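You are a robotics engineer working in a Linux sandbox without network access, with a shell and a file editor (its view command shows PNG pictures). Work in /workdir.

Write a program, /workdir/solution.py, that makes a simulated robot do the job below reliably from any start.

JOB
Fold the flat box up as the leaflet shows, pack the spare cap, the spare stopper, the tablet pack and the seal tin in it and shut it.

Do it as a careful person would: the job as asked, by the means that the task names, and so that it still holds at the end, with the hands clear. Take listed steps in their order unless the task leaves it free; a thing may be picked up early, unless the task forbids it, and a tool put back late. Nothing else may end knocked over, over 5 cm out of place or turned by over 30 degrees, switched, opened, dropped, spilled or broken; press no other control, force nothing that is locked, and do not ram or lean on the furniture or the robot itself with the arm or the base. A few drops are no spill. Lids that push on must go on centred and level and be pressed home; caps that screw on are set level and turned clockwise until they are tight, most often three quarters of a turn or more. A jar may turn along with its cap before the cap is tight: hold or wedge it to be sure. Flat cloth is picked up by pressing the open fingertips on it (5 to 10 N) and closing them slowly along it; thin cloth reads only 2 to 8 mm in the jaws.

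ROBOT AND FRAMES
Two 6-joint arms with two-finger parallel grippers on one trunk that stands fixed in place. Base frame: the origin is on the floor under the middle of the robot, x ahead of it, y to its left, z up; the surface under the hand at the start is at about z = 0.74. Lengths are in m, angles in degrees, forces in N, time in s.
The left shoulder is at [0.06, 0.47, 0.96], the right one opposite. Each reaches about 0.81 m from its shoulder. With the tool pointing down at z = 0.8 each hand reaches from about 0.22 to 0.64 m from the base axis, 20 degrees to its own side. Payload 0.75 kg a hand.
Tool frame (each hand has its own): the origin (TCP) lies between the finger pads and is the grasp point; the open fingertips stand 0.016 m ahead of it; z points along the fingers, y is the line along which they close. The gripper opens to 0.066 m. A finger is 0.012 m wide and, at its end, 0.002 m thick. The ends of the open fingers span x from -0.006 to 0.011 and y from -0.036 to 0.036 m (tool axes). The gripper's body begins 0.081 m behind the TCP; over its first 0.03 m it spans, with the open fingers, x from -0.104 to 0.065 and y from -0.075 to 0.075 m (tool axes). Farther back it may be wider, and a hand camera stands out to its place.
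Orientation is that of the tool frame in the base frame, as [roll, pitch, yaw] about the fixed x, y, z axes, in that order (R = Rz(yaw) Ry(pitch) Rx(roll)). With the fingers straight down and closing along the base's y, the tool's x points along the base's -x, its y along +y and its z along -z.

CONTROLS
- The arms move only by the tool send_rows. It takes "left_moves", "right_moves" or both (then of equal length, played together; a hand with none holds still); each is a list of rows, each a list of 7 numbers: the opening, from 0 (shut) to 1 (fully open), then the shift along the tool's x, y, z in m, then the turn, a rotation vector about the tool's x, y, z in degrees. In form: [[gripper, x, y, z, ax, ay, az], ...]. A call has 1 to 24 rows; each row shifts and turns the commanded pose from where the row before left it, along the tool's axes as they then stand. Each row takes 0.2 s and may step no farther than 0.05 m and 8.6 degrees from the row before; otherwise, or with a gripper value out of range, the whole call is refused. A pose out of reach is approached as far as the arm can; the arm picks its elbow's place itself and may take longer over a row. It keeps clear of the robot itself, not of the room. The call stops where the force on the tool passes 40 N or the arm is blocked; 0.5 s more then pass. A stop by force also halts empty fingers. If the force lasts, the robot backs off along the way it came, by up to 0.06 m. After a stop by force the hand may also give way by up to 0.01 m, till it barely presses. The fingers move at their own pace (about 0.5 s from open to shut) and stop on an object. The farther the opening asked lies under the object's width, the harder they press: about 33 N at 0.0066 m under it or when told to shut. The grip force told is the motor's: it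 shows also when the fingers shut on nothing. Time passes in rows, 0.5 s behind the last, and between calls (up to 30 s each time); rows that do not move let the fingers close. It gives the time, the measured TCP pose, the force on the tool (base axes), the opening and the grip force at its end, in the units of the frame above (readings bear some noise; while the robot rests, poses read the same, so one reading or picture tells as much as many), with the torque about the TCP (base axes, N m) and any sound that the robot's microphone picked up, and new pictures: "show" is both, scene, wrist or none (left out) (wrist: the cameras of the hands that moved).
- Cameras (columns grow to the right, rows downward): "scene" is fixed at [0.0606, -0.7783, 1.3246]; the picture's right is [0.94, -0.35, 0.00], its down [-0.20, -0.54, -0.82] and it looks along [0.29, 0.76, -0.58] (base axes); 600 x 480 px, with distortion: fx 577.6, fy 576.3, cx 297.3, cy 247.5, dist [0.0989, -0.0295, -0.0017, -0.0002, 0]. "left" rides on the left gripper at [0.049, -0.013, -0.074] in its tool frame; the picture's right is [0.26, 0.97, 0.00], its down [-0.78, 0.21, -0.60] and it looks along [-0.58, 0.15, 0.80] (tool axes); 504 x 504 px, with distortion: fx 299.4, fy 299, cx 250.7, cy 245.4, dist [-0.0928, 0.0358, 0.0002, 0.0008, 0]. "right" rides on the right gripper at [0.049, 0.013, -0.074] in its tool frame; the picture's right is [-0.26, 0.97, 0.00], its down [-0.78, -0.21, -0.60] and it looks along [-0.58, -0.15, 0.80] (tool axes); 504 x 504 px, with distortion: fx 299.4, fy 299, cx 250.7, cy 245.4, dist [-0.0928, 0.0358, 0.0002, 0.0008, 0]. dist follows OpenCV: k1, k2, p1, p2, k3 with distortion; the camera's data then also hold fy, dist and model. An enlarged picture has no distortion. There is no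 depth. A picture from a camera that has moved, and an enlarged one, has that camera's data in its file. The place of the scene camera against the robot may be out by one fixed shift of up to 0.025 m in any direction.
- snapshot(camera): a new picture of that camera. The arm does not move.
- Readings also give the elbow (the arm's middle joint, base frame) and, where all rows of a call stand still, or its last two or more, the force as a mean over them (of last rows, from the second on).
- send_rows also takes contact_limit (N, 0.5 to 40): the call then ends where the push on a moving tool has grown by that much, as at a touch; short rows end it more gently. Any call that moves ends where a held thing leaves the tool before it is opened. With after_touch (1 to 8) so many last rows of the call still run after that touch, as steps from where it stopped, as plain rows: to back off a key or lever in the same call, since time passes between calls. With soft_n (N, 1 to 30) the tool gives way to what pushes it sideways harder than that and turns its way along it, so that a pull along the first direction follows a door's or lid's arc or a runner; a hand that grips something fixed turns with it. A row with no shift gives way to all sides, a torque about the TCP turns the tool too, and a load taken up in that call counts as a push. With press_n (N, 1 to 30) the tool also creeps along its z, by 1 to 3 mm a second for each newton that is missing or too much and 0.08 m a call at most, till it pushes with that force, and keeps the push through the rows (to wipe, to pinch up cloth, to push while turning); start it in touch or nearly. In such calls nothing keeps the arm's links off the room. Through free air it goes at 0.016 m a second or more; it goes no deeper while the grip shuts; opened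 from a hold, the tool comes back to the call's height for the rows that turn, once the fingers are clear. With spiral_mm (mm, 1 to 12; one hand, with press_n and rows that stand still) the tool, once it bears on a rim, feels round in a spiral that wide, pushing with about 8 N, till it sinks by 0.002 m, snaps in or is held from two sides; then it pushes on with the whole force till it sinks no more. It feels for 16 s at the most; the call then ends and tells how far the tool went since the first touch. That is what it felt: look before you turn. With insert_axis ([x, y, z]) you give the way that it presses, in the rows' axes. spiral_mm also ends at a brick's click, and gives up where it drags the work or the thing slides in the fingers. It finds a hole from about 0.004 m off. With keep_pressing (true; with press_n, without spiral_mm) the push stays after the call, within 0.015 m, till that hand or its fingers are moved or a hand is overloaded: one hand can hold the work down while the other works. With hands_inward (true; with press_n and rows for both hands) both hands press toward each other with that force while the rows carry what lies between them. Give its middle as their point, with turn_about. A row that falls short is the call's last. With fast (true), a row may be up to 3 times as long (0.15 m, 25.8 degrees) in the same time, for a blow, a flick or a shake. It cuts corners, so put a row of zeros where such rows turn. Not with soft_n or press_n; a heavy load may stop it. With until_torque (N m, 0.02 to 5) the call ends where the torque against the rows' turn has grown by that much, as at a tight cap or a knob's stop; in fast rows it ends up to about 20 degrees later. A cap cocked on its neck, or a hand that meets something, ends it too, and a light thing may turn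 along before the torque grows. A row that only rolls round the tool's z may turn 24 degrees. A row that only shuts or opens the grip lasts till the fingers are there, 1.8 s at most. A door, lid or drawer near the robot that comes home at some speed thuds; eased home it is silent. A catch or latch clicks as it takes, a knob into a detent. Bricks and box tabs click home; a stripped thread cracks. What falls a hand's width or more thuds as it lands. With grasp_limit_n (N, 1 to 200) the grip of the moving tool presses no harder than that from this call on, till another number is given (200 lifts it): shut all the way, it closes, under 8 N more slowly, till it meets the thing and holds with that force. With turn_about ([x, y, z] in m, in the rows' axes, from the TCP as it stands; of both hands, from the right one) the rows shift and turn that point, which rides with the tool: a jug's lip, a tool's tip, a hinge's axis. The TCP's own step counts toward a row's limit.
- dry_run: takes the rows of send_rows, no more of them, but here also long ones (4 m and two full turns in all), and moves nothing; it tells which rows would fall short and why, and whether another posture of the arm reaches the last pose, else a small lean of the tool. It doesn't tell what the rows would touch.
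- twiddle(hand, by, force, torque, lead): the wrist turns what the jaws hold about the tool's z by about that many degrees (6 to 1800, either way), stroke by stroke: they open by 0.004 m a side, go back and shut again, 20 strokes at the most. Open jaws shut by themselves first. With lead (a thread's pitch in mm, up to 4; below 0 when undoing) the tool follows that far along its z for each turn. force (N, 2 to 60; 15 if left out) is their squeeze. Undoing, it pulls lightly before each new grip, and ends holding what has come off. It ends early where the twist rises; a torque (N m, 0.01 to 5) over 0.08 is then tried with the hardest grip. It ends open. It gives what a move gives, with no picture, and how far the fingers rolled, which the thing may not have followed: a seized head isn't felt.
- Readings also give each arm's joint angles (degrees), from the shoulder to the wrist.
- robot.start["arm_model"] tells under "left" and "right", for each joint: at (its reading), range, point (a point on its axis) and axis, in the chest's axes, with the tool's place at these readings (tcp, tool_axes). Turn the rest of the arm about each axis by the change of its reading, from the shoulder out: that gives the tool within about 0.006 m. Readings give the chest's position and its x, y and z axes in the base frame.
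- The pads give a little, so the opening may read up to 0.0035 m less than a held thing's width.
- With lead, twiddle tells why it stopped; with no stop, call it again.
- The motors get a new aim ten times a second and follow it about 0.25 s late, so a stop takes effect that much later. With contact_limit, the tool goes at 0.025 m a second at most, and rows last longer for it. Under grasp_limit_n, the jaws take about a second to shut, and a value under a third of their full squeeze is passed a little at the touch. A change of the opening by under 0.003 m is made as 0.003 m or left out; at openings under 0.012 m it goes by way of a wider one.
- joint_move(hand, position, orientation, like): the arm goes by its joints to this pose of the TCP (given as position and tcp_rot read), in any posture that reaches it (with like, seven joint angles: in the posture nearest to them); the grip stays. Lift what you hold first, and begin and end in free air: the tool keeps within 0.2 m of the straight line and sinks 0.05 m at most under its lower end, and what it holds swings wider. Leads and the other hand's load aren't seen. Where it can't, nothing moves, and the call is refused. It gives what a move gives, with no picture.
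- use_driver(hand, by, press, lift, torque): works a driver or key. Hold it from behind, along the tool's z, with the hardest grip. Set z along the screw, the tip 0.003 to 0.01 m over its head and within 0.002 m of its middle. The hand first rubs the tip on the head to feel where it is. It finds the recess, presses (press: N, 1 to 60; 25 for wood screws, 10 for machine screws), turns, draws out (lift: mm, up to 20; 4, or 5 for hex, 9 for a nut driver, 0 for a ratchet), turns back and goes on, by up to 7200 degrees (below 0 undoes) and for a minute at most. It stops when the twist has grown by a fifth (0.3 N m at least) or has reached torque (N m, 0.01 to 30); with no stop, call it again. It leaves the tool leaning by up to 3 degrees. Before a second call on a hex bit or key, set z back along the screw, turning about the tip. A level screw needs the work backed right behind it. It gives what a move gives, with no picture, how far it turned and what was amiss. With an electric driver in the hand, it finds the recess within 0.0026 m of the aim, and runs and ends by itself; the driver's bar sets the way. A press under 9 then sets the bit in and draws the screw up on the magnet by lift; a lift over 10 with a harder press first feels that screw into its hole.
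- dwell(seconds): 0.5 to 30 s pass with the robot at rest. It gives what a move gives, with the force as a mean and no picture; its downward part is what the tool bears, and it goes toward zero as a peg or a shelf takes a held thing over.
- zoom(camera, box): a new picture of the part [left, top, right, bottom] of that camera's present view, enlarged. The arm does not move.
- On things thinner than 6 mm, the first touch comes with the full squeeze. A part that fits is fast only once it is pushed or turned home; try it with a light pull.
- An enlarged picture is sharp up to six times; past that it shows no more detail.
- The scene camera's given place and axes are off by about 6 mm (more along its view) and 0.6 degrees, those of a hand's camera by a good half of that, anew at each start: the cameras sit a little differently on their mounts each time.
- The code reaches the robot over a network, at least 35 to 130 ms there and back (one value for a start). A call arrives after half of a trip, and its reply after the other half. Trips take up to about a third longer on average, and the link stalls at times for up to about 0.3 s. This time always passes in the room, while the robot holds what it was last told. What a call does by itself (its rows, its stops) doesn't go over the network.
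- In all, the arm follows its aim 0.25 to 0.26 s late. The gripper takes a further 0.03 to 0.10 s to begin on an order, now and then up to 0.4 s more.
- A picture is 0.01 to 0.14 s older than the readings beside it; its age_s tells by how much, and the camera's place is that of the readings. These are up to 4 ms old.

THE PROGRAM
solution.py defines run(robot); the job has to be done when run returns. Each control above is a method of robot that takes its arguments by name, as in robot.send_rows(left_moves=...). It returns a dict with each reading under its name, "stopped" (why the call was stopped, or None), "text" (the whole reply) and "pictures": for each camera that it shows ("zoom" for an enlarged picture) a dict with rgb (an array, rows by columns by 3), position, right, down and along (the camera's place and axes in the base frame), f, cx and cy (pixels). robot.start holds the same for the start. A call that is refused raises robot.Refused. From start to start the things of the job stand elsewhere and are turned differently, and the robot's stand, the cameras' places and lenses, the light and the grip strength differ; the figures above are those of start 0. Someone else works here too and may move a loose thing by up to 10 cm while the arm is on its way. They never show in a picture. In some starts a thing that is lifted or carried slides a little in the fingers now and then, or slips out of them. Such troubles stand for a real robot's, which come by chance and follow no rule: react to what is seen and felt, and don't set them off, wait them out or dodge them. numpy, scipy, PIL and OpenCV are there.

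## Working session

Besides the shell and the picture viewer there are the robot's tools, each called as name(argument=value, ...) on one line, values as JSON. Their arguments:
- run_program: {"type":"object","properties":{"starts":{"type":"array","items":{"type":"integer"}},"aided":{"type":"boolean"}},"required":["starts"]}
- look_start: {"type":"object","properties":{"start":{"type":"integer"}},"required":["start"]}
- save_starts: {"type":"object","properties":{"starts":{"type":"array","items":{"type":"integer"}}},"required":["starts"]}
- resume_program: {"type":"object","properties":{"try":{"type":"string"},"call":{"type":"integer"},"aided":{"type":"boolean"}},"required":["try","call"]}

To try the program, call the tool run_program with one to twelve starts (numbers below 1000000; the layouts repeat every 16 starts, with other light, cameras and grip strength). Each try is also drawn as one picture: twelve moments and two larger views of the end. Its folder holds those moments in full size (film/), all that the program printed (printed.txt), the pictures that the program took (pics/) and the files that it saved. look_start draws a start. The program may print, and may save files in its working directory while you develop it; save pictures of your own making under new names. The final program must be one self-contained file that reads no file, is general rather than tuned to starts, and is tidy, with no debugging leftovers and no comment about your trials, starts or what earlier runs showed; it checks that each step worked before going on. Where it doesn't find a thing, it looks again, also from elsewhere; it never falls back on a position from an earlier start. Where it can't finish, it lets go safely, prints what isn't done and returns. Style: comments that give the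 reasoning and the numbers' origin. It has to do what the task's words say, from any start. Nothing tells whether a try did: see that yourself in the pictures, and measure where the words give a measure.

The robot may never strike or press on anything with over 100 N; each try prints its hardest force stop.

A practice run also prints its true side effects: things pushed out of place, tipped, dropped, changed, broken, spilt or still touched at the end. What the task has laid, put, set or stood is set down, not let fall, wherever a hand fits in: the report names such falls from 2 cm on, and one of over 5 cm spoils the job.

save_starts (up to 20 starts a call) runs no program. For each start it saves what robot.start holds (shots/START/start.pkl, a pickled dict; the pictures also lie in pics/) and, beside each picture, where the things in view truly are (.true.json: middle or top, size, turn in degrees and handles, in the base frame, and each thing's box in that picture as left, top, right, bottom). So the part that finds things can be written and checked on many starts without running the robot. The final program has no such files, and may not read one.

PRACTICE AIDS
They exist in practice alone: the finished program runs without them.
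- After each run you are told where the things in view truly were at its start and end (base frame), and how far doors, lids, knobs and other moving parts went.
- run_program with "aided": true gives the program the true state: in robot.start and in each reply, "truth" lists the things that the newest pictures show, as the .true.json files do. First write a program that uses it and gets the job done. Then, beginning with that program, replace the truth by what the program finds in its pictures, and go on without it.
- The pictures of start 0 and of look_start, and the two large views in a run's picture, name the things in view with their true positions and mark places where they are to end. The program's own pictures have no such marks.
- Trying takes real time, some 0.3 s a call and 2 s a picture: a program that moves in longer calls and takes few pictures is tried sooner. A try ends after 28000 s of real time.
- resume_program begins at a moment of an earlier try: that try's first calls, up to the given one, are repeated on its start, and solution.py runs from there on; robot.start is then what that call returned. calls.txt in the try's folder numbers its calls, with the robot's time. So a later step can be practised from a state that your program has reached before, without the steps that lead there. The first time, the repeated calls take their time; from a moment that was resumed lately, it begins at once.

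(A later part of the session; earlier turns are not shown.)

```bash
cd /workdir && cat src/e_work.py
```

```text
# --------------------------------------------------------------------------------------------------
# Looking round, moving the things and sliding the box
# --------------------------------------------------------------------------------------------------
HOME = Box((400, 40), 0)        # both hands reach all of the box here
GRIP_HEIGHT = 7.0               # of the fingertips over a thing's foot


class Worker(Mover):
    def __init__(self, robot):
        super().__init__(robot)
        self.items, self.table = items(), None

    def photograph(self, **poses):
        for hand, pose in poses.items():
            self.hover(hand, pose)
        # Three rows at rest let the soft joints settle, as a picture may be older than the readings.
        self.play({h: [(self.arms[h].aim, self.arms[h].goal)] for h in poses}, rest=2, show="wrist")
        return [Picture(self.arms[h], self.reading["pictures"][h]) for h in poses]

    def free_view(self, hand, target, offset, heading):
        """This viewpoint, or the nearest one toward the hand's shoulder that is within reach and clear."""
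        arm = self.arms[hand]
        for shift in range(0, 260, 20):
            nearer = shift * unit((arm.shoulder + vec(150, 0, 0) - target) * LEVEL)
            pose = self.viewpoint(hand, target + 0.5 * nearer, offset + 0.5 * nearer, heading)
            if arm.reaches(pose, 2) and self.room(arm, arm.solve(pose), SPAN) > 20:
                return pose
        raise Trouble(f"the {hand} hand finds no place to look from")

    def from_above(self, hand, place, height, turn=0):
        self.stand_by(other(hand))
        away = unit((place - self.arms[hand].shoulder) * LEVEL)
        return self.photograph(**{hand: self.free_view(hand, place, height * (UP - 0.15 * away), rot_z(rad(turn)) @ away)})

    def survey(self):
        """Finds the blank, calibrates both arms on it, and maps the table and the things."""
        pictures = [Picture(self.arms[h], self.robot.start["pictures"][h]) for h in HANDS]
        self.stand_by("right")
        for hand, arm in self.arms.items():
            for x, y, turn in ((330, 0, 10), (400, 20, 95)):
                view = self.free_view(hand, vec(x, y * arm.side - 30, TABLE), vec(-10, 140 * arm.side, 430), bearing(-turn * arm.side))
                pictures += self.photograph(**{hand: view})
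            self.stand_by(hand)
        calibration = Calibration(self.arms, pictures)
        for picture in pictures[:1:-1]:
            calibration.add(picture)
        for hand, arm in self.arms.items():
            self.box = calibration.blank
            views = sorted(self.calibration_views(arm)[:9], key=lambda view: arm.solve(view)[5])
            for view in views:
                pictures += self.photograph(**{hand: view})
                calibration.add(pictures[-1])
            if sum(sighting[0] is arm for sighting in calibration.sightings) < 6:
                raise Trouble(f"the {hand} camera does not see the flat box well enough")
            for x in (330, 470):
                pictures += self.from_above(hand, vec(x, 370 * arm.side, TABLE), 400, 25 * arm.side * (x < 400))
            self.stand_by(hand)
        for picture in pictures:
            picture.eye, picture.axes = picture.arm.camera(picture.q)
        self.box, self.table = calibration.blank, Table(pictures, calibration.blank)
        self.far_limit = self.table.far_limit
        for item in self.items:
            item.update(pictures[2:]) or self.hunt(item)
        self.note(calibration)

    def calibration_views(self, arm):
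        """Views of the blank's ends that differ in every joint; irrational steps spread them evenly."""
        views = []
        for i in range(80):
            target = self.box.at(*[(70, 100), (-60, -200), (-60, 90), (80, -190), (40, -90)][i % 5])
            away = unit((target - arm.shoulder) * LEVEL)
            offset = unit(UP - 0.35 * away + 0.6 * np.sqrt(i * 0.755 % 1) * bearing(137.5 * i)) * (260 + 90 * (i * 0.57 % 1))
            view = self.viewpoint(arm.name, target, offset, rot_z(rad(220 * (i * 0.618 % 1) - 110)) @ away)
            if arm.reaches(view, 4) and self.clearance(arm, arm.solve(view), SPAN) > 35:
                views.append(view)
        return views

    def hunt(self, item):
        """Looks all over the table for a thing that is not where it was."""
        places = [vec(x, y, TABLE) for x in (330, 520) for y in (-430, -230, -30, 230, 430)]
        for place in sorted(places, key=lambda p: 0 if item.place is None else norm(p - item.place)):
            hand = HANDS[int(place[1] < 0)]
            if item.update(self.from_above(hand, place, 360)):
                return
        raise Trouble(f"the {item.name} is not to be seen")

    def look(self, u=0, v=-40, doubts=(), hands=HANDS, or_else=()):
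        """Measures the box from either side of its point (u, v); `doubts` are the creases that were worked on."""
        guesses = [self.box] + [self.box.bent(angles) for angles in or_else]
        # A raised lid fits into the picture only from farther off.
        scale = 1.3 if np.vstack(solids(self.box))[:, 2].max() > TABLE + 130 else 1
        for x, y, z, reach in ((-30, 190, 290, 15), (-80, 170, 350, 50), (10, 240, 330, 50)):
            views = {}
            for hand in sorted(hands, key=lambda h: -self.arms[h].side * self.arms[h].goal.p[1]):
                side = self.arms[hand].side
                views[hand] = self.free_view(hand, self.box.at(0.5 * u, v), scale * vec(x - 0.5 * u, y * side, z), bearing(-80 * side))
            box = locate(self.photograph(**views), guesses, doubts, reach)
            self.note(("LOOK", box, doubts, guesses, reach))
            if box:
                self.box = box
                return
        raise Trouble("the box is not to be made out")

    def margin(self, hand, pose):
        """How much a working pose has to spare, in mm: to the joints' limits, the room and the table's front edge."""
        arm = self.arms[hand]
        q = arm.solve(pose)
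        joints = deg(np.minimum(q - Q_LOW, Q_HIGH - q)) * vec(5, 5, 1.5, 3, 3, 3)
        edge = min(pose.tcp[0], pose.p[0]) - self.table.front - 4 if pose.p[2] < TABLE + 10 else np.inf
        return min(joints.min(), 2 * (deg(abs(q[4])) - 6), self.room(arm, q, pose.g) + 8, edge)

    def choose_grasp(self, hand, item, target, closing=None):
        """The hand's axes at the thing and at the target: it leans alike at both, so that the thing stays level."""
        arm, choices = self.arms[hand], []
        others = [i for i in self.items if i is not item]

        def best(place, turns, lean, g):
            rated = []
            for turn in turns:
                pose = Pose(place + GRIP_HEIGHT * UP, rot_z(rad(turn)) @ DOWN @ rot_y(rad(lean)), g)
                q = arm.solve(pose)
                p, r = arm.balls(q, g)
                gaps = [np.hypot(np.maximum(norm((p - i.place) * LEVEL, axis=1) - i.radius, 0), np.maximum(p[:, 2] - TABLE - i.height, 0))
                        for i in others] + [self.box.distance(p) + 5]
                spare = min(self.margin(hand, pose), self.margin(hand, pose.but(80 * UP)), (np.min(gaps, axis=0) - r)[p[:, 2] > TABLE + 15].min() + 15)
                rated.append((min(spare, 25) - 0.02 * deg(abs(q[5])), pose.R))
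            return max(rated, key=lambda r: r[0])

        for lean in (0, 10, -10, 20, -20, 30, -30, 40, -40):
            here = best(item.place, range(0, 360, 15) if item.round else (item.yaw, item.yaw + 180), lean, SPAN)
            there = best(target, range(0, 360, 15) if closing is None else (closing + 90, closing - 90), lean, item.width)
            choices.append((here[0] + there[0] + 2 * min(here[0], there[0]) - 0.3 * abs(lean), here[1], there[1]))
        return max(choices, key=lambda c: c[0])[1:]

    def pick(self, item, target, closing=None):
        """Takes hold of a thing; returns the hand and the pose that sets it down at the target.

        Someone may move the thing while the arm is on its way, so the hand looks once more from just over it.
        """
        for _ in range(5):
            hand = HANDS[int(item.place[1] < 0)]
            if not item.update(self.from_above(hand, item.place, 270), 150):
                self.hunt(item)
                continue
            R, R_there = self.choose_grasp(hand, item, target, closing)
            seen = item.place
            item.update(self.photograph(**{hand: Pose(seen + 55 * UP, R, SPAN)}), 150)
            if norm(item.place - seen) > 8:
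                continue
            self.move(hand, Pose(seen + GRIP_HEIGHT * UP, R, SPAN), 10, rest=1)
            width = self.grip(hand, 0, 10)
            self.note((item.name, "gripped", round(width, 1), (item.place - seen)[:2]))
            # The pads give by up to 3.5 mm.
            if -5 < width - item.width < 3:
                return hand, Pose(target + GRIP_HEIGHT * UP, R_there, 0)
            self.grip(hand, SPAN)
            self.lift_clear(hand)
        raise Trouble(f"the {item.name} could not be gripped")

    def set_down(self, hand, item, pose, g):
        self.move(hand, pose.but(4 * UP), 12)
        self.move(hand, pose.but(push=-2 * UP), 4, rest=1)
        held = self.arms[hand].width > item.width - 8
        self.grip(hand, g)
        self.move(hand, [pose.but(up * UP, g=g) for up in (10, 75)], 15)
        if not held:
            raise Trouble(f"the {item.name} slipped out")
        item.place = pose.p * LEVEL + TABLE * UP

    def in_the_way(self, item):
        """The blank is slid about, and the hands lean out low, over this stretch of the table."""
        return -400 < item.place[1] < 420 or self.box.distance(item.place[None])[0] < item.radius + 50

    def park(self, item):
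        side = np.sign(item.place[1])
        free = cv2.erode(self.table.free, disc(item.radius + 22), borderValue=0) > 0
        places = GRID[free & (GRID[..., 1] * side > 432) & (np.abs(GRID[..., 0] - 430) < 125)]
        places = places[self.box.distance(places) > item.radius + 62]
        if not len(places):
            raise Trouble(f"there is no room to put the {item.name} aside")
        crowding = sum(np.maximum(i.radius + item.radius + 55 - norm(places - i.place, axis=1), 0) for i in self.items if i is not item)
        target = places[(norm(places - item.place, axis=1) + np.abs(places[:, 1]) + 20 * crowding).argmin()]
        hand, there = self.pick(item, target)
        here = self.arms[hand].goal
        # It goes just high enough to pass over the other things.
        self.carry(hand, [here.p + 36 * UP, there.p + 36 * UP], there)
        self.set_down(hand, item, there, SPAN)

    def carry(self, hand, points, pose):
        """Straight lines through the points; after the first the hand turns to the pose's axes, about the vertical and
        the way round that its wrist can."""
        arm, start = self.arms[hand], self.arms[hand].goal
        q, turn = arm.solve(pose), logm(pose.R @ start.R.T)[2]
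        turn += 2 * np.pi * round(((q[0] - q[5]) - (arm.aim[0] - arm.aim[5]) - turn) / (2 * np.pi))
        places = list(np.linspace(points[0], points[1], 5)) + points[2:]
        way = [start.but(p=p, R=rot_z(min(i / 4, 1) * turn) @ start.R) for i, p in enumerate(places)]
        # All of the way is planned first: were some of it out of reach, the thing would still be on the table.
        self.straight(arm, way + [pose], 25)
        self.move(hand, way[0], 15)
        self.move(hand, way[1:], 25)

    def either(self, hand, pose):
        """The pose, or the same with the hand rolled half a turn, whichever twists the wrist less."""
        return min((pose, pose.but(R=flipped(pose.R))), key=lambda p: abs(self.arms[hand].solve(p)[5]))

    def holder(self, box, hand, u, v, lean=38, g=30):
        """The pose in which a hand pins the flat card, leaning to its own side to leave room for the other."""
        own = box.way(0, self.arms[hand].side)
        z = -(UP + np.tan(rad(lean)) * own)
        return Pose(box.at(u, v, CARD + 5 * np.sin(rad(lean))), tool(z, np.cross(z, -own)), g)

    def pin(self, hand, pose, force=24):
        self.hover(hand, pose.but(80 * UP))
        self.move(hand, pose.but(15 * UP), free=True)
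        self.move(hand, [pose, pose.but(push=-force * UP, lead=False)], 6)

    def rating(self, box, keys):
        """The least margin of a step's key poses with the box lying so."""
        corners = np.vstack(solids(box))
        spare = min((self.far_limit(corners[:, 1]) + 0.5 * (corners[:, 2] - TABLE) - corners[:, 0]).min() + 4,
                    box.centre[0] - 45 - self.table.front, 25)
        for hand, pose in keys(box):
            if spare < -30:
                break
            spare = min(spare, self.margin(hand, pose))
        return spare

    def arrange(self, keys):
        """Slides the box to where the poses that `keys` gives for it are all within reach, unless they are already."""
        for enough in (10, 7, 4, 2):
            now = self.rating(self.box, keys)
            if now > enough and abs(self.box.yaw) < 16:
                return
            cost = lambda box: 0.03 * norm(box.centre - HOME.centre) + 0.2 * abs(box.yaw) - self.rating(box, keys)
            place = lambda d: Box(HOME.centre[:2] + d[:2], np.clip(d[2], -14, 14), self.box.angles)
            goal = place(search(lambda d: -cost(place(d)), np.diag([50, 50, 7]) ** 2, 5, 48))
            self.note(("arrange", round(now), round(self.rating(goal, keys)), goal.centre[:2].round(), round(goal.yaw)))
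            if now > self.rating(goal, keys) - 5 and abs(self.box.yaw) < 16:
                return
            self.drag(goal)
            self.look()

    def drag(self, goal):
        """Both hands press on the card, far apart, and slide it: the fingers hold on card better than card on the table."""
        # The soft arms and the fingers' slip leave the box about 7 mm short, so they aim past the goal.
        shift = goal.centre - self.box.centre
        shift = shift + min(7, 0.3 * norm(shift)) * unit(shift)
        way = [self.box.changed(t * vec(*shift[:2], goal.yaw - self.box.yaw)) for t in np.linspace(0, 1, 5)]
        flat = self.box.angles["side", NEAR] + self.box.angles["side", FAR] < 20
        places = {"left": (-8, 15, 50, 100) if flat else (-8, 15), "right": (-185, -150, -220)}
        tracks = {}
        for hand in HANDS:
            options = []
            for u, v, lean in product((0, 30, -30, 60) if flat else (0, 30, -30), places[hand], (20, 35)):
                R = self.holder(HOME, hand, u, v, lean).R
                track = [self.holder(box, hand, u, v, lean).but(R=R) for box in way]
                spare = min(self.margin(hand, pose) for pose in (track[0], track[-1], track[0].but(80 * UP)))
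                options.append((min(spare, 20) - 0.01 * len(options), track))
            tracks[hand] = max(options, key=lambda o: o[0])[1]
        for hand, track in tracks.items():
            self.hover(hand, track[0].but(80 * UP))
        self.go(free=True, **{h: track[0].but(20 * UP) for h, track in tracks.items()})
        self.go(8, **{h: [track[0], track[0].but(push=-12 * UP, lead=False)] for h, track in tracks.items()})
        # The card's friction on the table, 0.35 times the press, is fed forward, or the soft arms would lag by 2 cm.
        pull = {h: 4 * unit(track[-1].p - track[0].p) * min(1, norm(track[-1].p - track[0].p) / 10) for h, track in tracks.items()}
        self.go(8, rest=2, **{h: [p.but(push=pull[h] - 12 * UP, lead=False) for p in track[1:]] for h, track in tracks.items()})
        self.box = goal
        self.note("slid")
        self.go(8, **{h: track[-1].but(push=-8 * UP, lead=False) for h, track in tracks.items()})
        self.lift_clear(*HANDS)
```

```bash
cd /workdir && cat src/f_fold.py
```

```text
# --------------------------------------------------------------------------------------------------
# Folding.  A crease yields at about 14 degrees; bent farther and held for some seconds, it springs
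# back to 0.58 of the angle.  So each panel is bent well past the angle that it is to keep.
# --------------------------------------------------------------------------------------------------
KEPT = 0.58
HOLD = 4.0


class Crease:
    """Axes at one place of a crease: `out` along the unbent panel, `up` off it, `side` along it toward the hand's side."""

    def __init__(self, box, hand, panel, along):
        parent, out, distance = CREASES[panel]
        self.origin = box.at(*(vec(*out) * distance + along * np.abs(out[::-1])), CARD / 2, parent)
        self.out, self.up = box.way(*out, 0, parent), box.way(0, 0, 1, parent)
        self.axis = np.cross(self.out, self.up)
        self.side = self.axis * np.sign(self.axis @ box.way(0.01, 1)) * (1 if hand == "left" else -1)
        # The inner wall's tabs are not counted.
        self.width = (OUTLINES[panel] @ out).max() - distance - 3.1 * (panel == "inner")

    def at(self, out, up):
        return self.origin + out * self.out + up * self.up

    def turn(self, angle):
        return expm(rad(angle) * self.axis)

    def hand(self, lean_out, lean_side, roll):
        """Fingers that close across the crease; returns the axes and which finger (sign of y) is the outer one."""
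        z = -(self.up + np.tan(rad(lean_side)) * self.side)
        R = self.turn(-lean_out) @ tool(z, np.cross(z, -roll * self.side))
        return R, np.sign(R[:, 1] @ self.out)


class Pinch:
    """Starts a fold in card that lies flat, where no finger gets under it.

    One fingertip presses on the card inside the crease, the other stands on the table against the panel's edge.
    Closing them while the hand rolls up lifts the edge by friction.
    """

    def __init__(self, box, hand, panel, along, lean=0):
        self.crease = c = Crease(Box(box.centre, box.yaw), hand, panel, along)
        self.R, self.outer = c.hand(0, lean, -1)
        # The inner wall's bend is shared by two creases.
        self.peak = 48 if panel == "inner" else 30
        # The outer fingertip lands 4.5 mm off the edge.
        self.foot = c.at(c.width + 4.5 - SPAN, 5 * np.sin(rad(lean)) + CARD / 2)

    def pose(self, tilt, g=SPAN, share=0.0, up=0.0, press=26, apart=SPAN, shove=0):
        """The hand tilted about the inner fingertip; `share` of the press goes to the outer one."""
        R = self.crease.turn(tilt) @ self.R
        return Pose(self.foot + up * UP + R[:, 1] * self.outer * apart * share, R, g,
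                    (0, self.outer * apart * (share - 0.5), TIP), -press * UP - shove * self.crease.out, press == 0)

    def keys(self):
        return [self.pose(-7, share=1, up=4.5), self.pose(2, up=80), self.pose(0.72 * self.peak - 3, apart=55)]


class Push:
    """Bends a panel whose edge stands off the table, with the pad of the outer one of the open fingers."""

    def __init__(self, box, hand, panel, along, lean_out=8, lean_side=20, roll=1, g=SPAN):
        self.crease, self.g, self.first = Crease(box, hand, panel, along), g, max(box.angles[panel], 0)
        self.R, self.outer = self.crease.hand(lean_out, lean_side, roll)
        self.rest = 5 * np.sin(rad(lean_side))

    def tip(self, out, up, push=(0, 0, 0)):
        return Pose(self.crease.at(out, up + self.rest), self.R, self.g, (0, self.outer * self.g / 2, TIP), push)

    def pose(self, angle):
        """The fingertip hangs a little below the edge; the crease takes about 5 N there, and at first the finger
        also has to press inward, so that the edge does not slide off it."""
        c, a = self.crease, rad(angle)
        push = c.turn(angle) @ (5 * c.up - np.interp(angle, (30, 65), (6, 0)) * c.out)
        under = np.interp(angle, (30, 90), (np.clip(c.width * np.sin(rad(self.first)) - 4, 6, 12), 11))
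        if angle < 90:
            return self.tip(c.width * np.cos(a) + 1, max(c.width * np.sin(a) - under, -3), push)
        return self.tip((c.width - under) * np.cos(a) + 1.5 * np.sin(a), (c.width - under) * np.sin(a) - 1.5 * np.cos(a), push)


class Folder(Worker):
    def against(self, hand, poses, pace, share=0.7, **options):
        """Moves one hand while the other, which pins the box, leans against its push."""
        held = self.arms[other(hand)].goal
        self.go(pace, **{hand: poses, other(hand): [held.but(push=held.push * UP - share * p.push * LEVEL) for p in poses]}, **options)

    def pinch_up(self, hand, pinch, squeeze=19):
        arm, c, pose, peak = self.arms[hand], pinch.crease, pinch.pose, pinch.peak

        def heights():
            return np.array([arm.point((0, s * pinch.outer * arm.width / 2, TIP))[2] for s in (-1, 1)])

        self.hover(hand, pose(2, up=80, press=0))
        self.move(hand, pose(2, up=12, press=0), 20, free=True)
        # Both tips have to bear, which they do only within a degree of tilt; so each is first touched down alone.
        self.move(hand, [pose(2, press=0), pose(2)], 5)
        floor = heights()
        self.move(hand, pose(-7, share=1, up=4.5, press=22), 3)
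        floor[1] = heights()[1]
        level = deg((floor[1] - floor[0]) / SPAN)
        for _ in range(4):
            self.move(hand, pose(level, share=0.2), 2)
            off = heights() - floor
            if off[0] < 0.25 and off[1] < 0.6:
                break
            level -= deg((off[1] - off[0] - 0.2) / SPAN)
        self.move(hand, pose(level, 53, 0.1, apart=61), 50, grasp_limit_n=14)
        self.note(("squeezed", round(level, 1), _, floor - TABLE, self.reading[hand + "_finger_force"]))
        inside = arm.width - c.width
        pinch.foot = pinch.foot + c.out * ((arm.point((0, -pinch.outer * arm.width / 2, TIP)) - pinch.foot) @ c.out)

        def bent(angle, under, **more):
            reach = vec(inside + c.width * np.cos(rad(angle)), c.width * np.sin(rad(angle)))
            return pose(level + deg(np.arctan2(reach[1], reach[0])), min(norm(reach) - under, SPAN), apart=norm(reach), **more)

        # The edge holds by friction up to about a degree for each newton of squeeze; the inner tip would slide
        # under so hard a squeeze, were the hand not shoved against it.
        self.move(hand, [bent(3, 10, shove=3.5), bent(7, 10, shove=7)], 50)
        self.move(hand, [bent(a, 13, shove=7, press=min(25 + a / 5, 30)) for a in np.arange(8, peak + 1, 1.5)], 50, rest=5, grasp_limit_n=squeeze)
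        self.note(("peak", self.reading[hand + "_finger_force"]))
        self.move(hand, [bent(0.73 * peak, 8, press=22), bent(peak / 3, 0, press=14), bent(peak / 5, -7, press=8)], 4)
        clear = bent(peak / 5, -9, press=0)
        self.move(hand, [clear.but(4 * UP), clear.but(70 * UP + 5 * c.out)], 15)

    def push_over(self, hand, push, top):
        first, c = push.first, push.crease
        start = push.pose(first)
        self.hover(hand, start.slack(8 * c.out + 80 * UP))
        self.move(hand, start.slack(8 * c.out + 4 * UP), 15, free=True)
        self.against(hand, [start.slack(), start.but(push=-7 * c.out if first < 30 else start.push)], 5)
        self.note("edge")
        self.against(hand, [push.pose(a) for a in np.linspace(first, top, int((top - first) / 12) + 2)], 4.5)
        self.wait(HOLD)
        self.note("held")
        self.against(hand, [push.pose(a).slack() for a in np.linspace(top, KEPT * top - 14, 5)], 8)
        self.lift_clear(hand)

    def raise_panel(self, hand, panel, along, goal, spare, pin, lean=0, **how):
        """Brings a panel from flat to `goal` degrees, or up to `spare` less."""
        top = goal / KEPT
        u, v = self.box.local(Crease(self.box, hand, panel, along).origin)[:2]

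        def keys(box):
            pinch, push = Pinch(box, hand, panel, along, lean), Push(box, hand, panel, along, **how)
            starting = pinch.keys() if box.angles[panel] < 5 else []
            return [(hand, p) for p in starting + [push.pose(push.first).but(8 * push.crease.out), push.pose(top)]] + [
                (other(hand), self.holder(box, other(hand), *pin))]

        def act():
            self.arrange(keys)
            if self.box.angles[panel] < 5:
                self.pinch_up(hand, Pinch(self.box, hand, panel, along, lean))
                self.box = self.box.bent({panel: 11})
            else:
                self.pin(other(hand), self.holder(self.box, other(hand), *pin))
                self.push_over(hand, Push(self.box, hand, panel, along, **how), top)
                self.lift_clear(other(hand))
                self.box = self.box.bent({panel: goal})

        self.until(lambda: self.box.angles[panel] > goal - spare, act, lambda: self.look(u, v, [panel]), 7)

    def peg(self, box, ear, angle, off=9.5, push=0):
        """The shut fingers behind an ear at this angle, 36 mm from its crease and near its upper edge."""
        hand = HANDS[ear[0] == "back ear"]
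        side, c = self.arms[hand].side, Crease(box, hand, ear, ear[1] * 127)
        z = -(UP + np.tan(rad(15 if side > 0 else 20)) * unit(box.way(-0.3, side)))
        T = c.turn(angle)
        return Pose(c.origin + T @ (36 * c.out - off * c.up), tool(z, np.cross(z, box.way(0, side))), 0, (0, 0, TIP - 12), push * T @ c.up)

    def base_pin(self, box, hand):
        return self.holder(box, hand, 0, 5, 32, 12) if hand == "left" else self.holder(box, hand, 0, -30)

    def tray_keys(self, box):
        keys = [(h, self.base_pin(box, h)) for h in HANDS]
        for hand, name in zip(HANDS, ("front ear", "back ear")):
            keys += [(hand, self.peg(box, (name, s), a, 20).but(up * UP)) for s in (NEAR, FAR) for a, up in ((0, 55), (0, 0), (145, 0))]
        return keys + self.front_keys(box)

    def fold_ear(self, ear, top=146):
        """The shut fingers sweep round the ear's crease like a peg."""
        hand = HANDS[ear[0] == "back ear"]
        self.arrange(self.tray_keys)
        first, peg = self.box.angles[ear], lambda *a, **k: self.peg(self.box, ear, *a, **k)
        self.pin(other(hand), self.base_pin(self.box, other(hand)), 18)
        self.hover(hand, peg(first, 20).but(55 * UP))
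        self.move(hand, peg(first, 20), 15, free=True)
        # The ear's lower edge may catch on the flat wall beside it; a firmer push lifts it over.
        for _ in range(3):
            self.move(hand, [peg(first + a, push=1.5) for a in (0, 12, 24, 36)], 7, rest=1)
            self.note("begun")
            if norm(self.arms[hand].point() - self.arms[hand].goal.p) < 10:
                break
            self.move(hand, [peg(first + 20, push=8), peg(first + 20, push=8), peg(first, 14)], 7)
        self.move(hand, [peg(a, push=1.5) for a in np.linspace(first + 36, top, 9)], 7)
        self.wait(HOLD)
        self.note("held")
        self.move(hand, [peg(a) for a in np.linspace(top, KEPT * top - 15, 5)], 10)
        self.lift_clear(*HANDS)
        self.box = self.box.bent({ear: KEPT * top})

    def on_inner(self, box, angles, g, lean, force=0, radius=33, off=1.5, finger=-1):
        """A left fingertip on the inner wall's outer face, for these angles of front wall, wall top and inner wall."""
        box = box.bent(zip(FRONT, angles))
        R = tool(-box.way(0, np.tan(rad(lean)), 1), box.way(0, 1))
        return Pose(box.at(38, 124 + radius, CARD / 2 - off, "inner"), R, g, (0, finger * g / 2 - 1, TIP), box.way(0, 0, force, "inner"))

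    def clamp(self, box, g, up, press=0):
        """The right hand's inner fingertip on the base at the foot of the near side, the other finger outside it."""
        c = Crease(box, "right", ("side", NEAR), -12)
        R, outer = c.hand(-3, 20, 1)
        return Pose(c.at(-4.5, up + 3.2), R, g, (0, -outer * g / 2, TIP), -press * UP, press == 0)

    def on_top(self, box):
        """The shut right hand on the wall top, leaning away from the left one."""
        z = -box.way(-0.62, -0.3, 1)
        return self.either("right", Pose(box.at(-60, 69, 49), tool(z, np.cross(z, box.way(0, 1))), 0))

    def front_keys(self, box):
        pinch = Pinch(box, "left", "inner", 0)
        left = pinch.keys() + [self.on_inner(box, (0, 0, 0), 36, 48, radius=50, finger=1),
                               self.on_inner(box, (89, 75, 20), 36, 30, finger=1), self.on_inner(box, (90, 92, 60), 30, 0)]
        return [("left", p) for p in left] + [("right", self.clamp(box, 44, 0)), ("right", self.on_top(box))]

    def clamp_side(self):
        """Pins the box and holds the near side upright, so that its ear stops the front wall at 90 degrees."""
        tip, inward = lambda *a: self.clamp(self.box, *a), self.box.way(1, 0)
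        self.hover("right", tip(44, 90).but(8 * inward))
        self.move("right", [tip(44, 45).but(8 * inward), tip(44, 8).but(2 * inward)], 15, free=True)
        self.move("right", [tip(44, 0), tip(44, 0, 20)], 6)
        self.move("right", [tip(g, 0, 20) for g in (36, 28, 20, 12, 4, 0)], 8, grasp_limit_n=20)
        self.note("clamped")

    def roll_front(self):
        """The outer finger slides under the inner wall, raises the front wall and bends the wall top over."""
        outer = lambda angles, lean, force=0, **more: self.on_inner(self.box, angles, 36, lean, force, finger=1, **more)
        start = outer((0, 0, 0), 48, radius=51)
        self.hover("left", start.but(80 * UP))
        self.move("left", start.but(12 * UP), free=True)
        self.move("left", [start.but(UP), outer((0, 0, 0), 48, radius=34).but(UP)], 5)
        self.note("under")
        # The angles are those in which the three creases yield under a push on the inner wall.
        self.against("left", [outer(*step) for step in (
            ((3, 14, 8), 48, 2), ((12, 20, 12), 48, 3), ((25, 22, 13), 45, 3), ((40, 22, 13), 40, 3), ((55, 22, 13), 35, 3),
            ((70, 22, 13), 30, 3), ((88, 24, 14), 30, 4), ((89, 40, 17), 30, 6), ((89, 55, 18), 30, 6), ((89, 75, 20), 30, 6))], 6, 0.5)
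        self.wait(2)
        self.note("rolled")
        self.against("left", [outer(angles, 30) for angles in ((85, 60, 15), (65, 48, 10), (45, 38, 6))], 10)
        self.move("left", self.arms["left"].goal.but(self.box.way(0, 15, 30)))
        self.box = self.box.bent(zip(FRONT, (52, 43, 10)))

    def tuck_front(self):
        """The fingers straddle the front wall and draw the inner wall down against it; the right hand presses the
        wall top, so that the tabs drop into their slots when the fingers open."""
        first, inner = [self.box.angles[k] for k in FRONT], lambda *a, **k: self.on_inner(self.box, *a, **k)
        self.hover("left", inner(first, 36, 25, off=15).but(40 * UP))
        self.move("left", inner(first, 36, 25, off=10), 15, free=True)
        self.against("left", [inner(*step) for step in (
            (first, 36, 25, 0), (np.maximum(first, (70, 55, 13)), 40, 20, 3), (np.maximum(first, (88, 65, 17)), 45, 15, 5),
            (np.maximum(first, (89, 75, 20)), 45, 10, 6), (np.maximum(first, (89, 92, 28)), 44, 6, 7))], 5, 0.5, grasp_limit_n=12)
        self.note("hooked")
        for angles, g in (((89, 92, 45), 37), ((90, 92, 60), 30)):
            self.against("left", [inner(angles, g, 0).but(push=self.box.way(0, 4, -8), lead=False)], 4, 0.6)
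            self.note(angles)
        pinch = Pose(self.box.at(38, 70.5, 17), self.arms["left"].goal.R, 0, push=-4 * UP, lead=False)
        self.against("left", [pinch.but(g=22), pinch], 50, grasp_limit_n=20)
        self.note("pinched")
        held = self.arms["right"].goal.slack(g=44)
        self.move("right", held, 10)
        self.move("right", held.but(self.box.way(10, 0, 60)), 15)
        self.box = self.box.bent(zip(FRONT, (89, 85, 95)))
        press = self.on_top(self.box)
        self.hover("right", press.but(self.box.way(-60, -60, 60)))
        self.move("right", press.but(20 * UP), 20, free=True)
        self.move("right", [press, press.but(push=-24 * UP, lead=False)], 6)
        self.note("pressed")
        self.fine("pressed")
        self.move("left", pinch.slack(g=30), 50, rest=2)
        self.fine("opened")
        for f in (29, 33, 15, 8, 24, 4, 24):
            self.move("right", press.but(push=-f * UP, lead=False), 6, rest=2)
            self.fine(f)
        self.move("right", press.but(30 * UP), 10)
        self.lift_clear(*HANDS)

    def fold_front(self):
        self.arrange(self.front_keys)
        front, top, inner = (self.box.angles[k] for k in FRONT)
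        if front < 25 and self.box.at(0, 165, 0, "inner")[2] < TABLE + 6:
            self.pinch_up("left", Pinch(self.box, "left", "inner", 0), 16)
            self.box = self.box.bent({"top": 10, "inner": 6})
            return
        self.clamp_side()
        if front + top < 60:
            self.roll_front()
            self.look(0, 100, FRONT, ["left"])
        self.tuck_front()

    def on_flap_edge(self, box, back, g, up=0):
        box = box.bent({"back": 0.8 * back, "lid": 0.25 * back})
        R = tool(box.way(0, 1, -0.15, "flap"), box.way(0, 0, 1, "flap"))
        return Pose(box.at(0, -277 - up, CARD / 2, "flap"), R, g)

    def lift_lid(self, top=40):
        """The right hand takes the flap and lifts the lid till it stays off the table."""
        grip = lambda *a: self.on_flap_edge(self.box, *a)
        self.hover("right", grip(0, 30, 70))
        self.move("right", grip(0, 30), 15, free=True)
        self.grip("right", 0, 15)
        self.move("right", [grip(a, 0) for a in np.linspace(0, top, 7)], 10)
        self.wait(3)
        self.note("lifted")
        self.move("right", [grip(a, 0) for a in np.linspace(top, 0.4 * top, 4)], 10)
        self.move("right", [grip(0.4 * top, 30), grip(0.4 * top, 30, 45)], 15)
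        self.box = self.box.bent({"back": 11, "lid": 1})

    def under_lid(self, box, back, lid, under=14, off=0):
        """The pad of the right hand's rear finger on the lid's outer face, at its end."""
        box = box.bent({"back": back, "lid": lid})
        R = tool(-box.way(0, -np.tan(rad(40)), 1), box.way(0, 1))
        way = R[:, 2] if R[:, 2] @ box.way(0, 0, -1, "lid") > 0 else box.way(0, 1, 0, "lid")
        return Pose(box.at(0, -255, -off, "lid") + under * way, R, SPAN, (0, -SPAN / 2, TIP))

    def back_keys(self, box):
        right = [self.on_flap_edge(box, 0, 30), self.on_flap_edge(box, 0, 30, 70), self.on_flap_edge(box, 40, 0),
                 self.under_lid(box, 11, 1, 10, 8), self.under_lid(box, 92, 12)]
        return [("right", p) for p in right] + [("left", self.holder(box, "left", 0, -5, 28))]

    def raise_back(self):
        self.pin("left", self.holder(self.box, "left", 0, -5, 28), 14)
        if self.box.at(0, -255, 0, "lid")[2] < TABLE + 20:
            self.lift_lid()
        else:
            back, lid = self.box.angles["back"], self.box.angles["lid"]
            start = self.under_lid(self.box, back, lid, 10, 8)
            self.hover("right", start.but(self.box.way(0, -45, 70)))
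            self.move("right", [start.but(self.box.way(0, -20, 10)), start], 15, free=True)
            self.move("right", [self.under_lid(self.box, a, 12) for a in np.linspace(back, 92, 13)], 12)
            self.wait(HOLD)
            self.note("held")
            self.move("right", [self.under_lid(self.box, a, 4) for a in np.linspace(90, 45, 7)], 20)
            self.move("right", self.arms["right"].goal.but(self.box.way(0, -50, 30)))
            self.box = self.box.bent({"back": 44, "lid": 2})
        self.lift_clear("left")
```

```bash
cd /workdir && cat src/f_shut.py src/g_job.py; ls dev; cat dev/go.sh dev/ex.sh dev/s.sh dev/l.sh; cat dev/devl*.py 2>/dev/null
```

```text
# --------------------------------------------------------------------------------------------------
# Packing and shutting.  The lid has no catch: it stays shut by the friction of its flap, which
# springs against the front wall.  So the flap is left short of square and is pushed in by a finger.
# --------------------------------------------------------------------------------------------------
class Packer(Folder):
    def way_in(self, box, item, behind):
        """Where the fingertips pass on their way to a thing's place; from behind, they have to get over the raised lid."""
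        u, v = item.spot
        return ([box.at(u, -270, 185), box.at(u, -140, 185)] if behind else []) + [box.at(u, v, 70)]

    def pack(self, item):
        hand, there = self.pick(item, self.box.at(*item.spot, CARD), self.box.yaw + item.closing)
        here = self.arms[hand].goal.p
        way = self.way_in(self.box, item, self.box.local(here)[1] < -90)
        self.carry(hand, [here * LEVEL + (TABLE + 62) * UP] + way, there)
        self.set_down(hand, item, there, item.width + 8)

    def on_front(self, box, g):
        """The left fingers either side of the front wall, leaning out of the lid's way."""
        return Pose(box.at(-43, 70.8, 33), tool(-box.way(-1, 0, 1), box.way(0, 1)), g)

    def on_lid(self, box, back, lid, reach=122):
        """The open right hand's front fingertip on the lid, `reach` from its crease."""
        box = box.bent({"back": back, "lid": lid})
        # While the lid leans back, its end bears on the finger's outer face, which slopes by 22.6 degrees.
        lean = np.interp(back + lid, (60, 152), (50, 34))
        face = box.way(0, -np.sin(rad(lean - 22.6)), np.cos(rad(lean - 22.6)))
        tip = box.at(0, -117 - reach, 0, "lid") if 90 - back - lid < lean - 22.6 else box.at(0, -255, 0, "lid") - (138 - reach) * face
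        return Pose(tip, tool(-box.way(0, -np.tan(rad(lean)), 1), box.way(0, 1)), SPAN, (0, SPAN / 2 + 2, TIP))

    def on_corner(self, box, lid, press=3.5, push=0):
        """The right hand's front fingertip on the lid, its rear one behind the back wall.

        The front one slides toward the crease as the lid goes down; its friction then keeps the box from sliding away.
        """
        front = box.bent({"back": 90, "lid": lid}).at(0, -117 - np.interp(lid, (46, 70), (55, 50)), 0, "lid")
        span = front - box.at(0, np.interp(lid, (46, 66), (-81, -76.5)), 37)
        g = norm(span) - 1
        return Pose(front, tool(np.cross(span, box.way(1, 0)), span), g, (0, g / 2 + 1, TIP), box.way(0, push, -press))

    def on_flap(self, box, place, lean=67, press=0, push=0):
        """The left hand's upper fingertip at a place; the lower one stands 14.2 mm behind it.

        When that one meets the front wall, the flap is bent just far enough to pass inside, however the soft arms yield.
        """
        R, g = tool(-box.way(0, np.tan(rad(lean)), 1), box.way(0, 1)), 14.2 / np.cos(rad(lean)) - 2
        return Pose(place, R, g, (0, -g / 2 - 2, TIP), box.way(0, -push, -press))

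    def last_keys(self, box):
        """The box cannot be slid once the lid is up, so all that follows has to be within reach from one place."""
        right = [self.on_lid(box, 44, 2), self.on_lid(box, 91, 44), self.on_corner(box, 46), self.on_corner(box, 92)]
        left = [self.on_front(box, 30), self.on_flap(box, box.at(0, 105, 115)), self.on_flap(box, box.at(0, 62, 51), 62)]
        keys = [("right", p) for p in right] + [("left", p) for p in left]
        for item in self.items:
            hand, R = HANDS[int(item.place[1] < 0)], rot_z(rad(box.yaw + item.closing + 90)) @ DOWN
            leaning = [self.either(hand, Pose(box.at(*item.spot, 70), R @ rot_y(rad(a)), item.width)) for a in (-15, 15)]
            keys.append((hand, max(leaning, key=lambda p: self.margin(hand, p))))
        return keys + self.back_keys(box)

    def lower_lid(self):
        """While the left hand holds the tray, the right one tips the lid over till the wings enter."""
        back, lid = self.box.angles["back"], self.box.angles["lid"]
        on_lid, hold = lambda *a: self.on_lid(self.box, *a), self.on_front(self.box, 30)
        self.hover("left", hold.but(80 * UP))
        self.move("left", hold, 12, free=True)
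        self.grip("left", 0, 25)
        self.move("left", hold.but(g=0, push=-8 * UP, lead=False), 5)
        self.note("holding")
        self.hover("right", on_lid(back, lid).but(self.box.way(0, -70, 40)))
        self.move("right", on_lid(back, lid).but(self.box.way(0, -15)), 15, free=True)
        self.move("right", [on_lid(a, np.clip(lid, 10, 44)) for a in np.linspace(back, 90, 7)], 15)
        self.note("up")
        self.move("right", [on_lid(91, a) for a in np.linspace(np.clip(lid, 10, 44), 44, 4)], 12)
        self.note("44")
        self.move("right", [on_lid(90, 44, 90), on_lid(90, 45, 55).but(push=-2.5 * UP), self.on_corner(self.box, 45, 3)], 8)
        self.note("46")
        self.move("left", hold.but(g=0), 50)
        self.grip("left", 18)
        self.move("left", [hold.but(self.box.way(*w), g=18) for w in ((0, 2, 21), (0, 60, 26), (0, 130, 60))], 15)
        self.note("left off")
        self.move("right", [self.on_corner(self.box, a) for a in (53, 60, 67)], 3, rest=2)
        self.note("67")
        self.box = self.box.bent({"back": 90, "lid": 67})
        self.look(0, 60, ["lid"], ["left"])

    def tuck_flap(self):
        """The left hand pushes the flap in and takes it down behind the front wall, while the right one backs the box up."""
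        box = self.box
        left, right = lambda *a: self.on_flap(box, *a), lambda *a: self.on_corner(box, *a)
        touch, out = box.at(0, -254.9 - 22, 0, "flap"), box.way(0, 0, -1, "flap")
        self.hover("left", left(touch + 45 * out))
        self.move("left", left(touch + 6 * out), 10, free=True)
        self.note("near")
        self.move("left", left(touch - out), 3)
        self.note("touch")
        self.go(3, left=left(box.at(0, 66, 72), 67, 1.5, 4), right=right(69, 2.5, 4))
        self.note("half")
        self.go(3, rest=1, left=left(box.at(0, 62, 67), 67, 2, 9.5), right=right(71, 2, 9.5))
        self.note("clamped")
        self.go(3, left=left(box.at(0, 62, 51), 62, 2.5, 9.5), right=right(79, 3, 9.5))
        self.note("down")
        self.go(3, left=[left(box.at(0, 64, 51), 62, 1, 4), left(box.at(0, 76, 54), 62)], right=[right(80, 4, 4), right(81, 5)])
        self.note("in")
        self.move("left", left(box.at(0, 110, 90), 62))

    def shut_lid(self):
        """Presses just hard enough to bring the lid flush; one that then still stands ajar is pressed harder."""
        ajar = self.box.angles["back"] + self.box.angles["lid"] > 160
        if ajar:
            self.hover("right", self.on_corner(self.box, 80, 0).but(50 * UP))
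        else:
            self.lower_lid()
            self.tuck_flap()
        self.move("right", [self.on_corner(self.box, 82, 5), self.on_corner(self.box, 90, 15 if ajar else 9)], 3)
        self.wait(HOLD)
        self.note("pressed")
        self.move("right", self.on_corner(self.box, 90, 0).but(self.box.way(0, -4, 6)), 4)
        self.lift_clear("right")
        self.wait(8)


# --------------------------------------------------------------------------------------------------
# The job
# --------------------------------------------------------------------------------------------------
class Job(Packer):
    def until(self, done, act, check, tries):
        """Acts and checks till the step is done; a stop or a slip only costs a try."""
        for _ in range(tries):
            if done():
                return
            try:
                act()
            except Trouble as trouble:
                self.note(("trouble", str(trouble)[:150]))
                self.let_go()
            check()
        if not done():
            raise Trouble("it did not work in several tries")

    def let_go(self):
        """Takes all pushes off, opens the fingers a little and backs both hands up."""
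        for hand, arm in self.arms.items():
            arm.settle()
            g = min(arm.width + 12, SPAN)
            try:
                self.move(hand, arm.goal.but(g=g), 50, rest=2)
                self.lift_clear(hand, height=120)
            except Trouble:
                continue

    def clear_table(self):
        for item in sorted(self.items, key=lambda i: (i.place[1] < 0, -abs(i.place[1]))):
            self.until(lambda: not self.in_the_way(item), lambda: self.park(item), lambda: self.check_on(item), 4)
        self.look()

    def check_on(self, item):
        hand = HANDS[int(item.place[1] < 0)]
        item.update(self.from_above(hand, item.place, 300), 200) or self.hunt(item)

    def sides(self):
        # The far one comes first: upright it takes less room, so the box can then lie farther from the robot.
        for s in (FAR, NEAR):
            self.raise_panel("left", ("side", s), 30, 77, 12, (0, -30))

    def ears(self):
        for name, s in product(("front ear", "back ear"), (NEAR, FAR)):
            ear = (name, s)
            self.until(lambda: self.box.angles[ear] > 68, lambda: self.fold_ear(ear),
                       lambda: self.look(70 * s, 80 if name == "front ear" else -80, [ear]), 3)

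    def front(self):
        self.until(lambda: self.box.latched, self.fold_front, lambda: self.look(0, 90, FRONT), 7)
        self.box = self.box.bent(LATCHED)

    def wings(self):
        for s in (FAR, NEAR):
            self.raise_panel("right", ("wing", s), -198, 98, 9, (-10 * s, -140, 28), lean=8 * (s == FAR))

    def flap(self):
        self.raise_panel("right", "flap", 0, 58, 12, (0, -168), lean_out=20, lean_side=0, roll=-1, g=36)

    def back(self):
        self.arrange(self.last_keys)
        self.until(lambda: self.box.angles["back"] > 35, self.raise_back, lambda: self.look(0, -120, ["back", "lid"]), 5)

    def packed(self, item):
        return norm((item.place - self.box.at(*item.spot)) * LEVEL) < 9

    def fill(self):
        for item in self.items:
            self.until(lambda: self.packed(item), lambda: self.pack(item), lambda: self.check_on(item), 5)
        self.look(0, -40, ["back", "lid"])

    def shut(self):
        def check():
            # The hands keep clear of a lid that may have sprung open again.
            self.box = self.box.bent({"back": 51, "lid": 44, "flap": 55})
            self.look(0, -30, ["back", "lid", "flap"], or_else=[{"back": 88, "lid": 92, "flap": 85}])

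        self.until(lambda: self.box.angles["back"] + self.box.angles["lid"] > 176, self.shut_lid, check, 5)


STEPS = ((Job.survey, "finding the box and the things"), (Job.clear_table, "making room"),
         (Job.sides, "folding the sides up"), (Job.ears, "folding the ears in"), (Job.front, "locking the front wall"),
         (Job.wings, "folding the lid's wings"), (Job.flap, "folding the lid's flap"), (Job.back, "raising the back wall"),
         (Job.fill, "packing the four things"), (Job.shut, "shutting the lid"))


def run(robot):
    job = Job(robot)
    for i, (step, _) in enumerate(STEPS):
        try:
            step(job)
        except (Trouble, robot.Refused) as trouble:
            job.let_go()
            print(f"Not done: {', '.join(name for _, name in STEPS[i:])} ({trouble}).")
            return
    print("The box is folded, packed and shut.")
b.sh
bias.pkl
blank_rect.png
box.py
cal.pkl
cal_0.pkl
cal_1.pkl
cal_10.pkl
cal_11.pkl
cal_13.pkl
cal_3.pkl
cal_7.pkl
cal_9.pkl
check.py
core.py
core_v1.py
data.py
dbg.py
dbg2.py
dev3.py
errfit.py
errfit2.py
errfit3.py
ex.sh
exp.py
exphead.py
fake.py
fake2.py
flat.py
fold.py
fold_v1.py
geo0.py
go.sh
ident.py
ident2.py
ident3.py
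kin.py
l.sh
lib0.py
log.txt
mk.sh
mont.py
overview.py
plan_view.py
planv.py
plot.py
poses.pkl
rect.py
s.sh
stiff.py
t1.py
t2.py
t_bias.py
t_bias2.py
t_bias3.py
t_cal.py
t_col.py
t_item.py
t_keys.py
t_look.py
t_map.py
t_over.py
t_stop.py
t_tip.py
trace.py
x_a.py
x_cal.py
x_go.py
#!/bin/bash
# go.sh first last [run mark]
cd /workdir; echo "def main(robot): Dev(robot).steps('$1','$2')" > dev/x_go.py; [ -n "$EXTRA" ] && echo "$EXTRA" >> dev/x_go.py
if [ -n "$3" ]; then dev/mk.sh x_go.py runs/$3/mark_$4.pkl; grep "MARK $4" runs/$3/log.txt; else dev/mk.sh x_go.py; fi
#!/bin/bash
# ex.sh run mark-or-call  < body of main(j): experiment from any note of a run
cd /workdir; m=runs/$1/mark_$2.pkl
[ -f $m ] || { m=/tmp/mark.pkl; python3 -c "import pickle;open('$m','wb').write(pickle.load(open('runs/$1/marks.pkl','rb'))[$2])"; }
{ echo "MAXSTOPS=${MAXSTOPS:-0}"; echo "def main(robot):"; echo "    j=self=Dev(robot); j.restore(base64.b64decode(STATE))"; sed 's/^/    /'; } > dev/x_go.py
dev/mk.sh x_go.py $m; python3 -c "import pickle;print('resume $1 call',pickle.load(open('$m','rb'))[0])"
#!/bin/bash
# s.sh [run]: short summary of the last (or given) run's logs
d=$(ls -d /workdir/runs/${1}* | tail -1); p=${d%_start*}
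for r in ${p}_*; do echo "== $r"; grep -E "STOP|trouble|short|failed|POSE OFF|Trouble|Error| cal " $r/log.txt | sed 's/np.float64//g; s/ | l .*//; s/ | r .*//' | cut -c1-170 | head -${N:-12}
 echo "   $(grep MARK $r/log.txt | awk '{printf "%s:%s ",$2,$3}')"; grep LOOK $r/log.txt | tail -1 | cut -c1-120; done
#!/bin/bash
# l.sh [l|r]: last logs, optionally only one hand
d=$(ls -d /workdir/runs/* | tail -1); p=${d%_start*}
for r in ${p}_*; do echo "== $r"; case "$1" in r) sed 's/| l [-0-9][^r]*r /| r /' $r/log.txt;; l) sed 's/ r [-0-9,]* e .*$//' $r/log.txt;; *) cat $r/log.txt;; esac | sed 's/np.float64//g'; done
```

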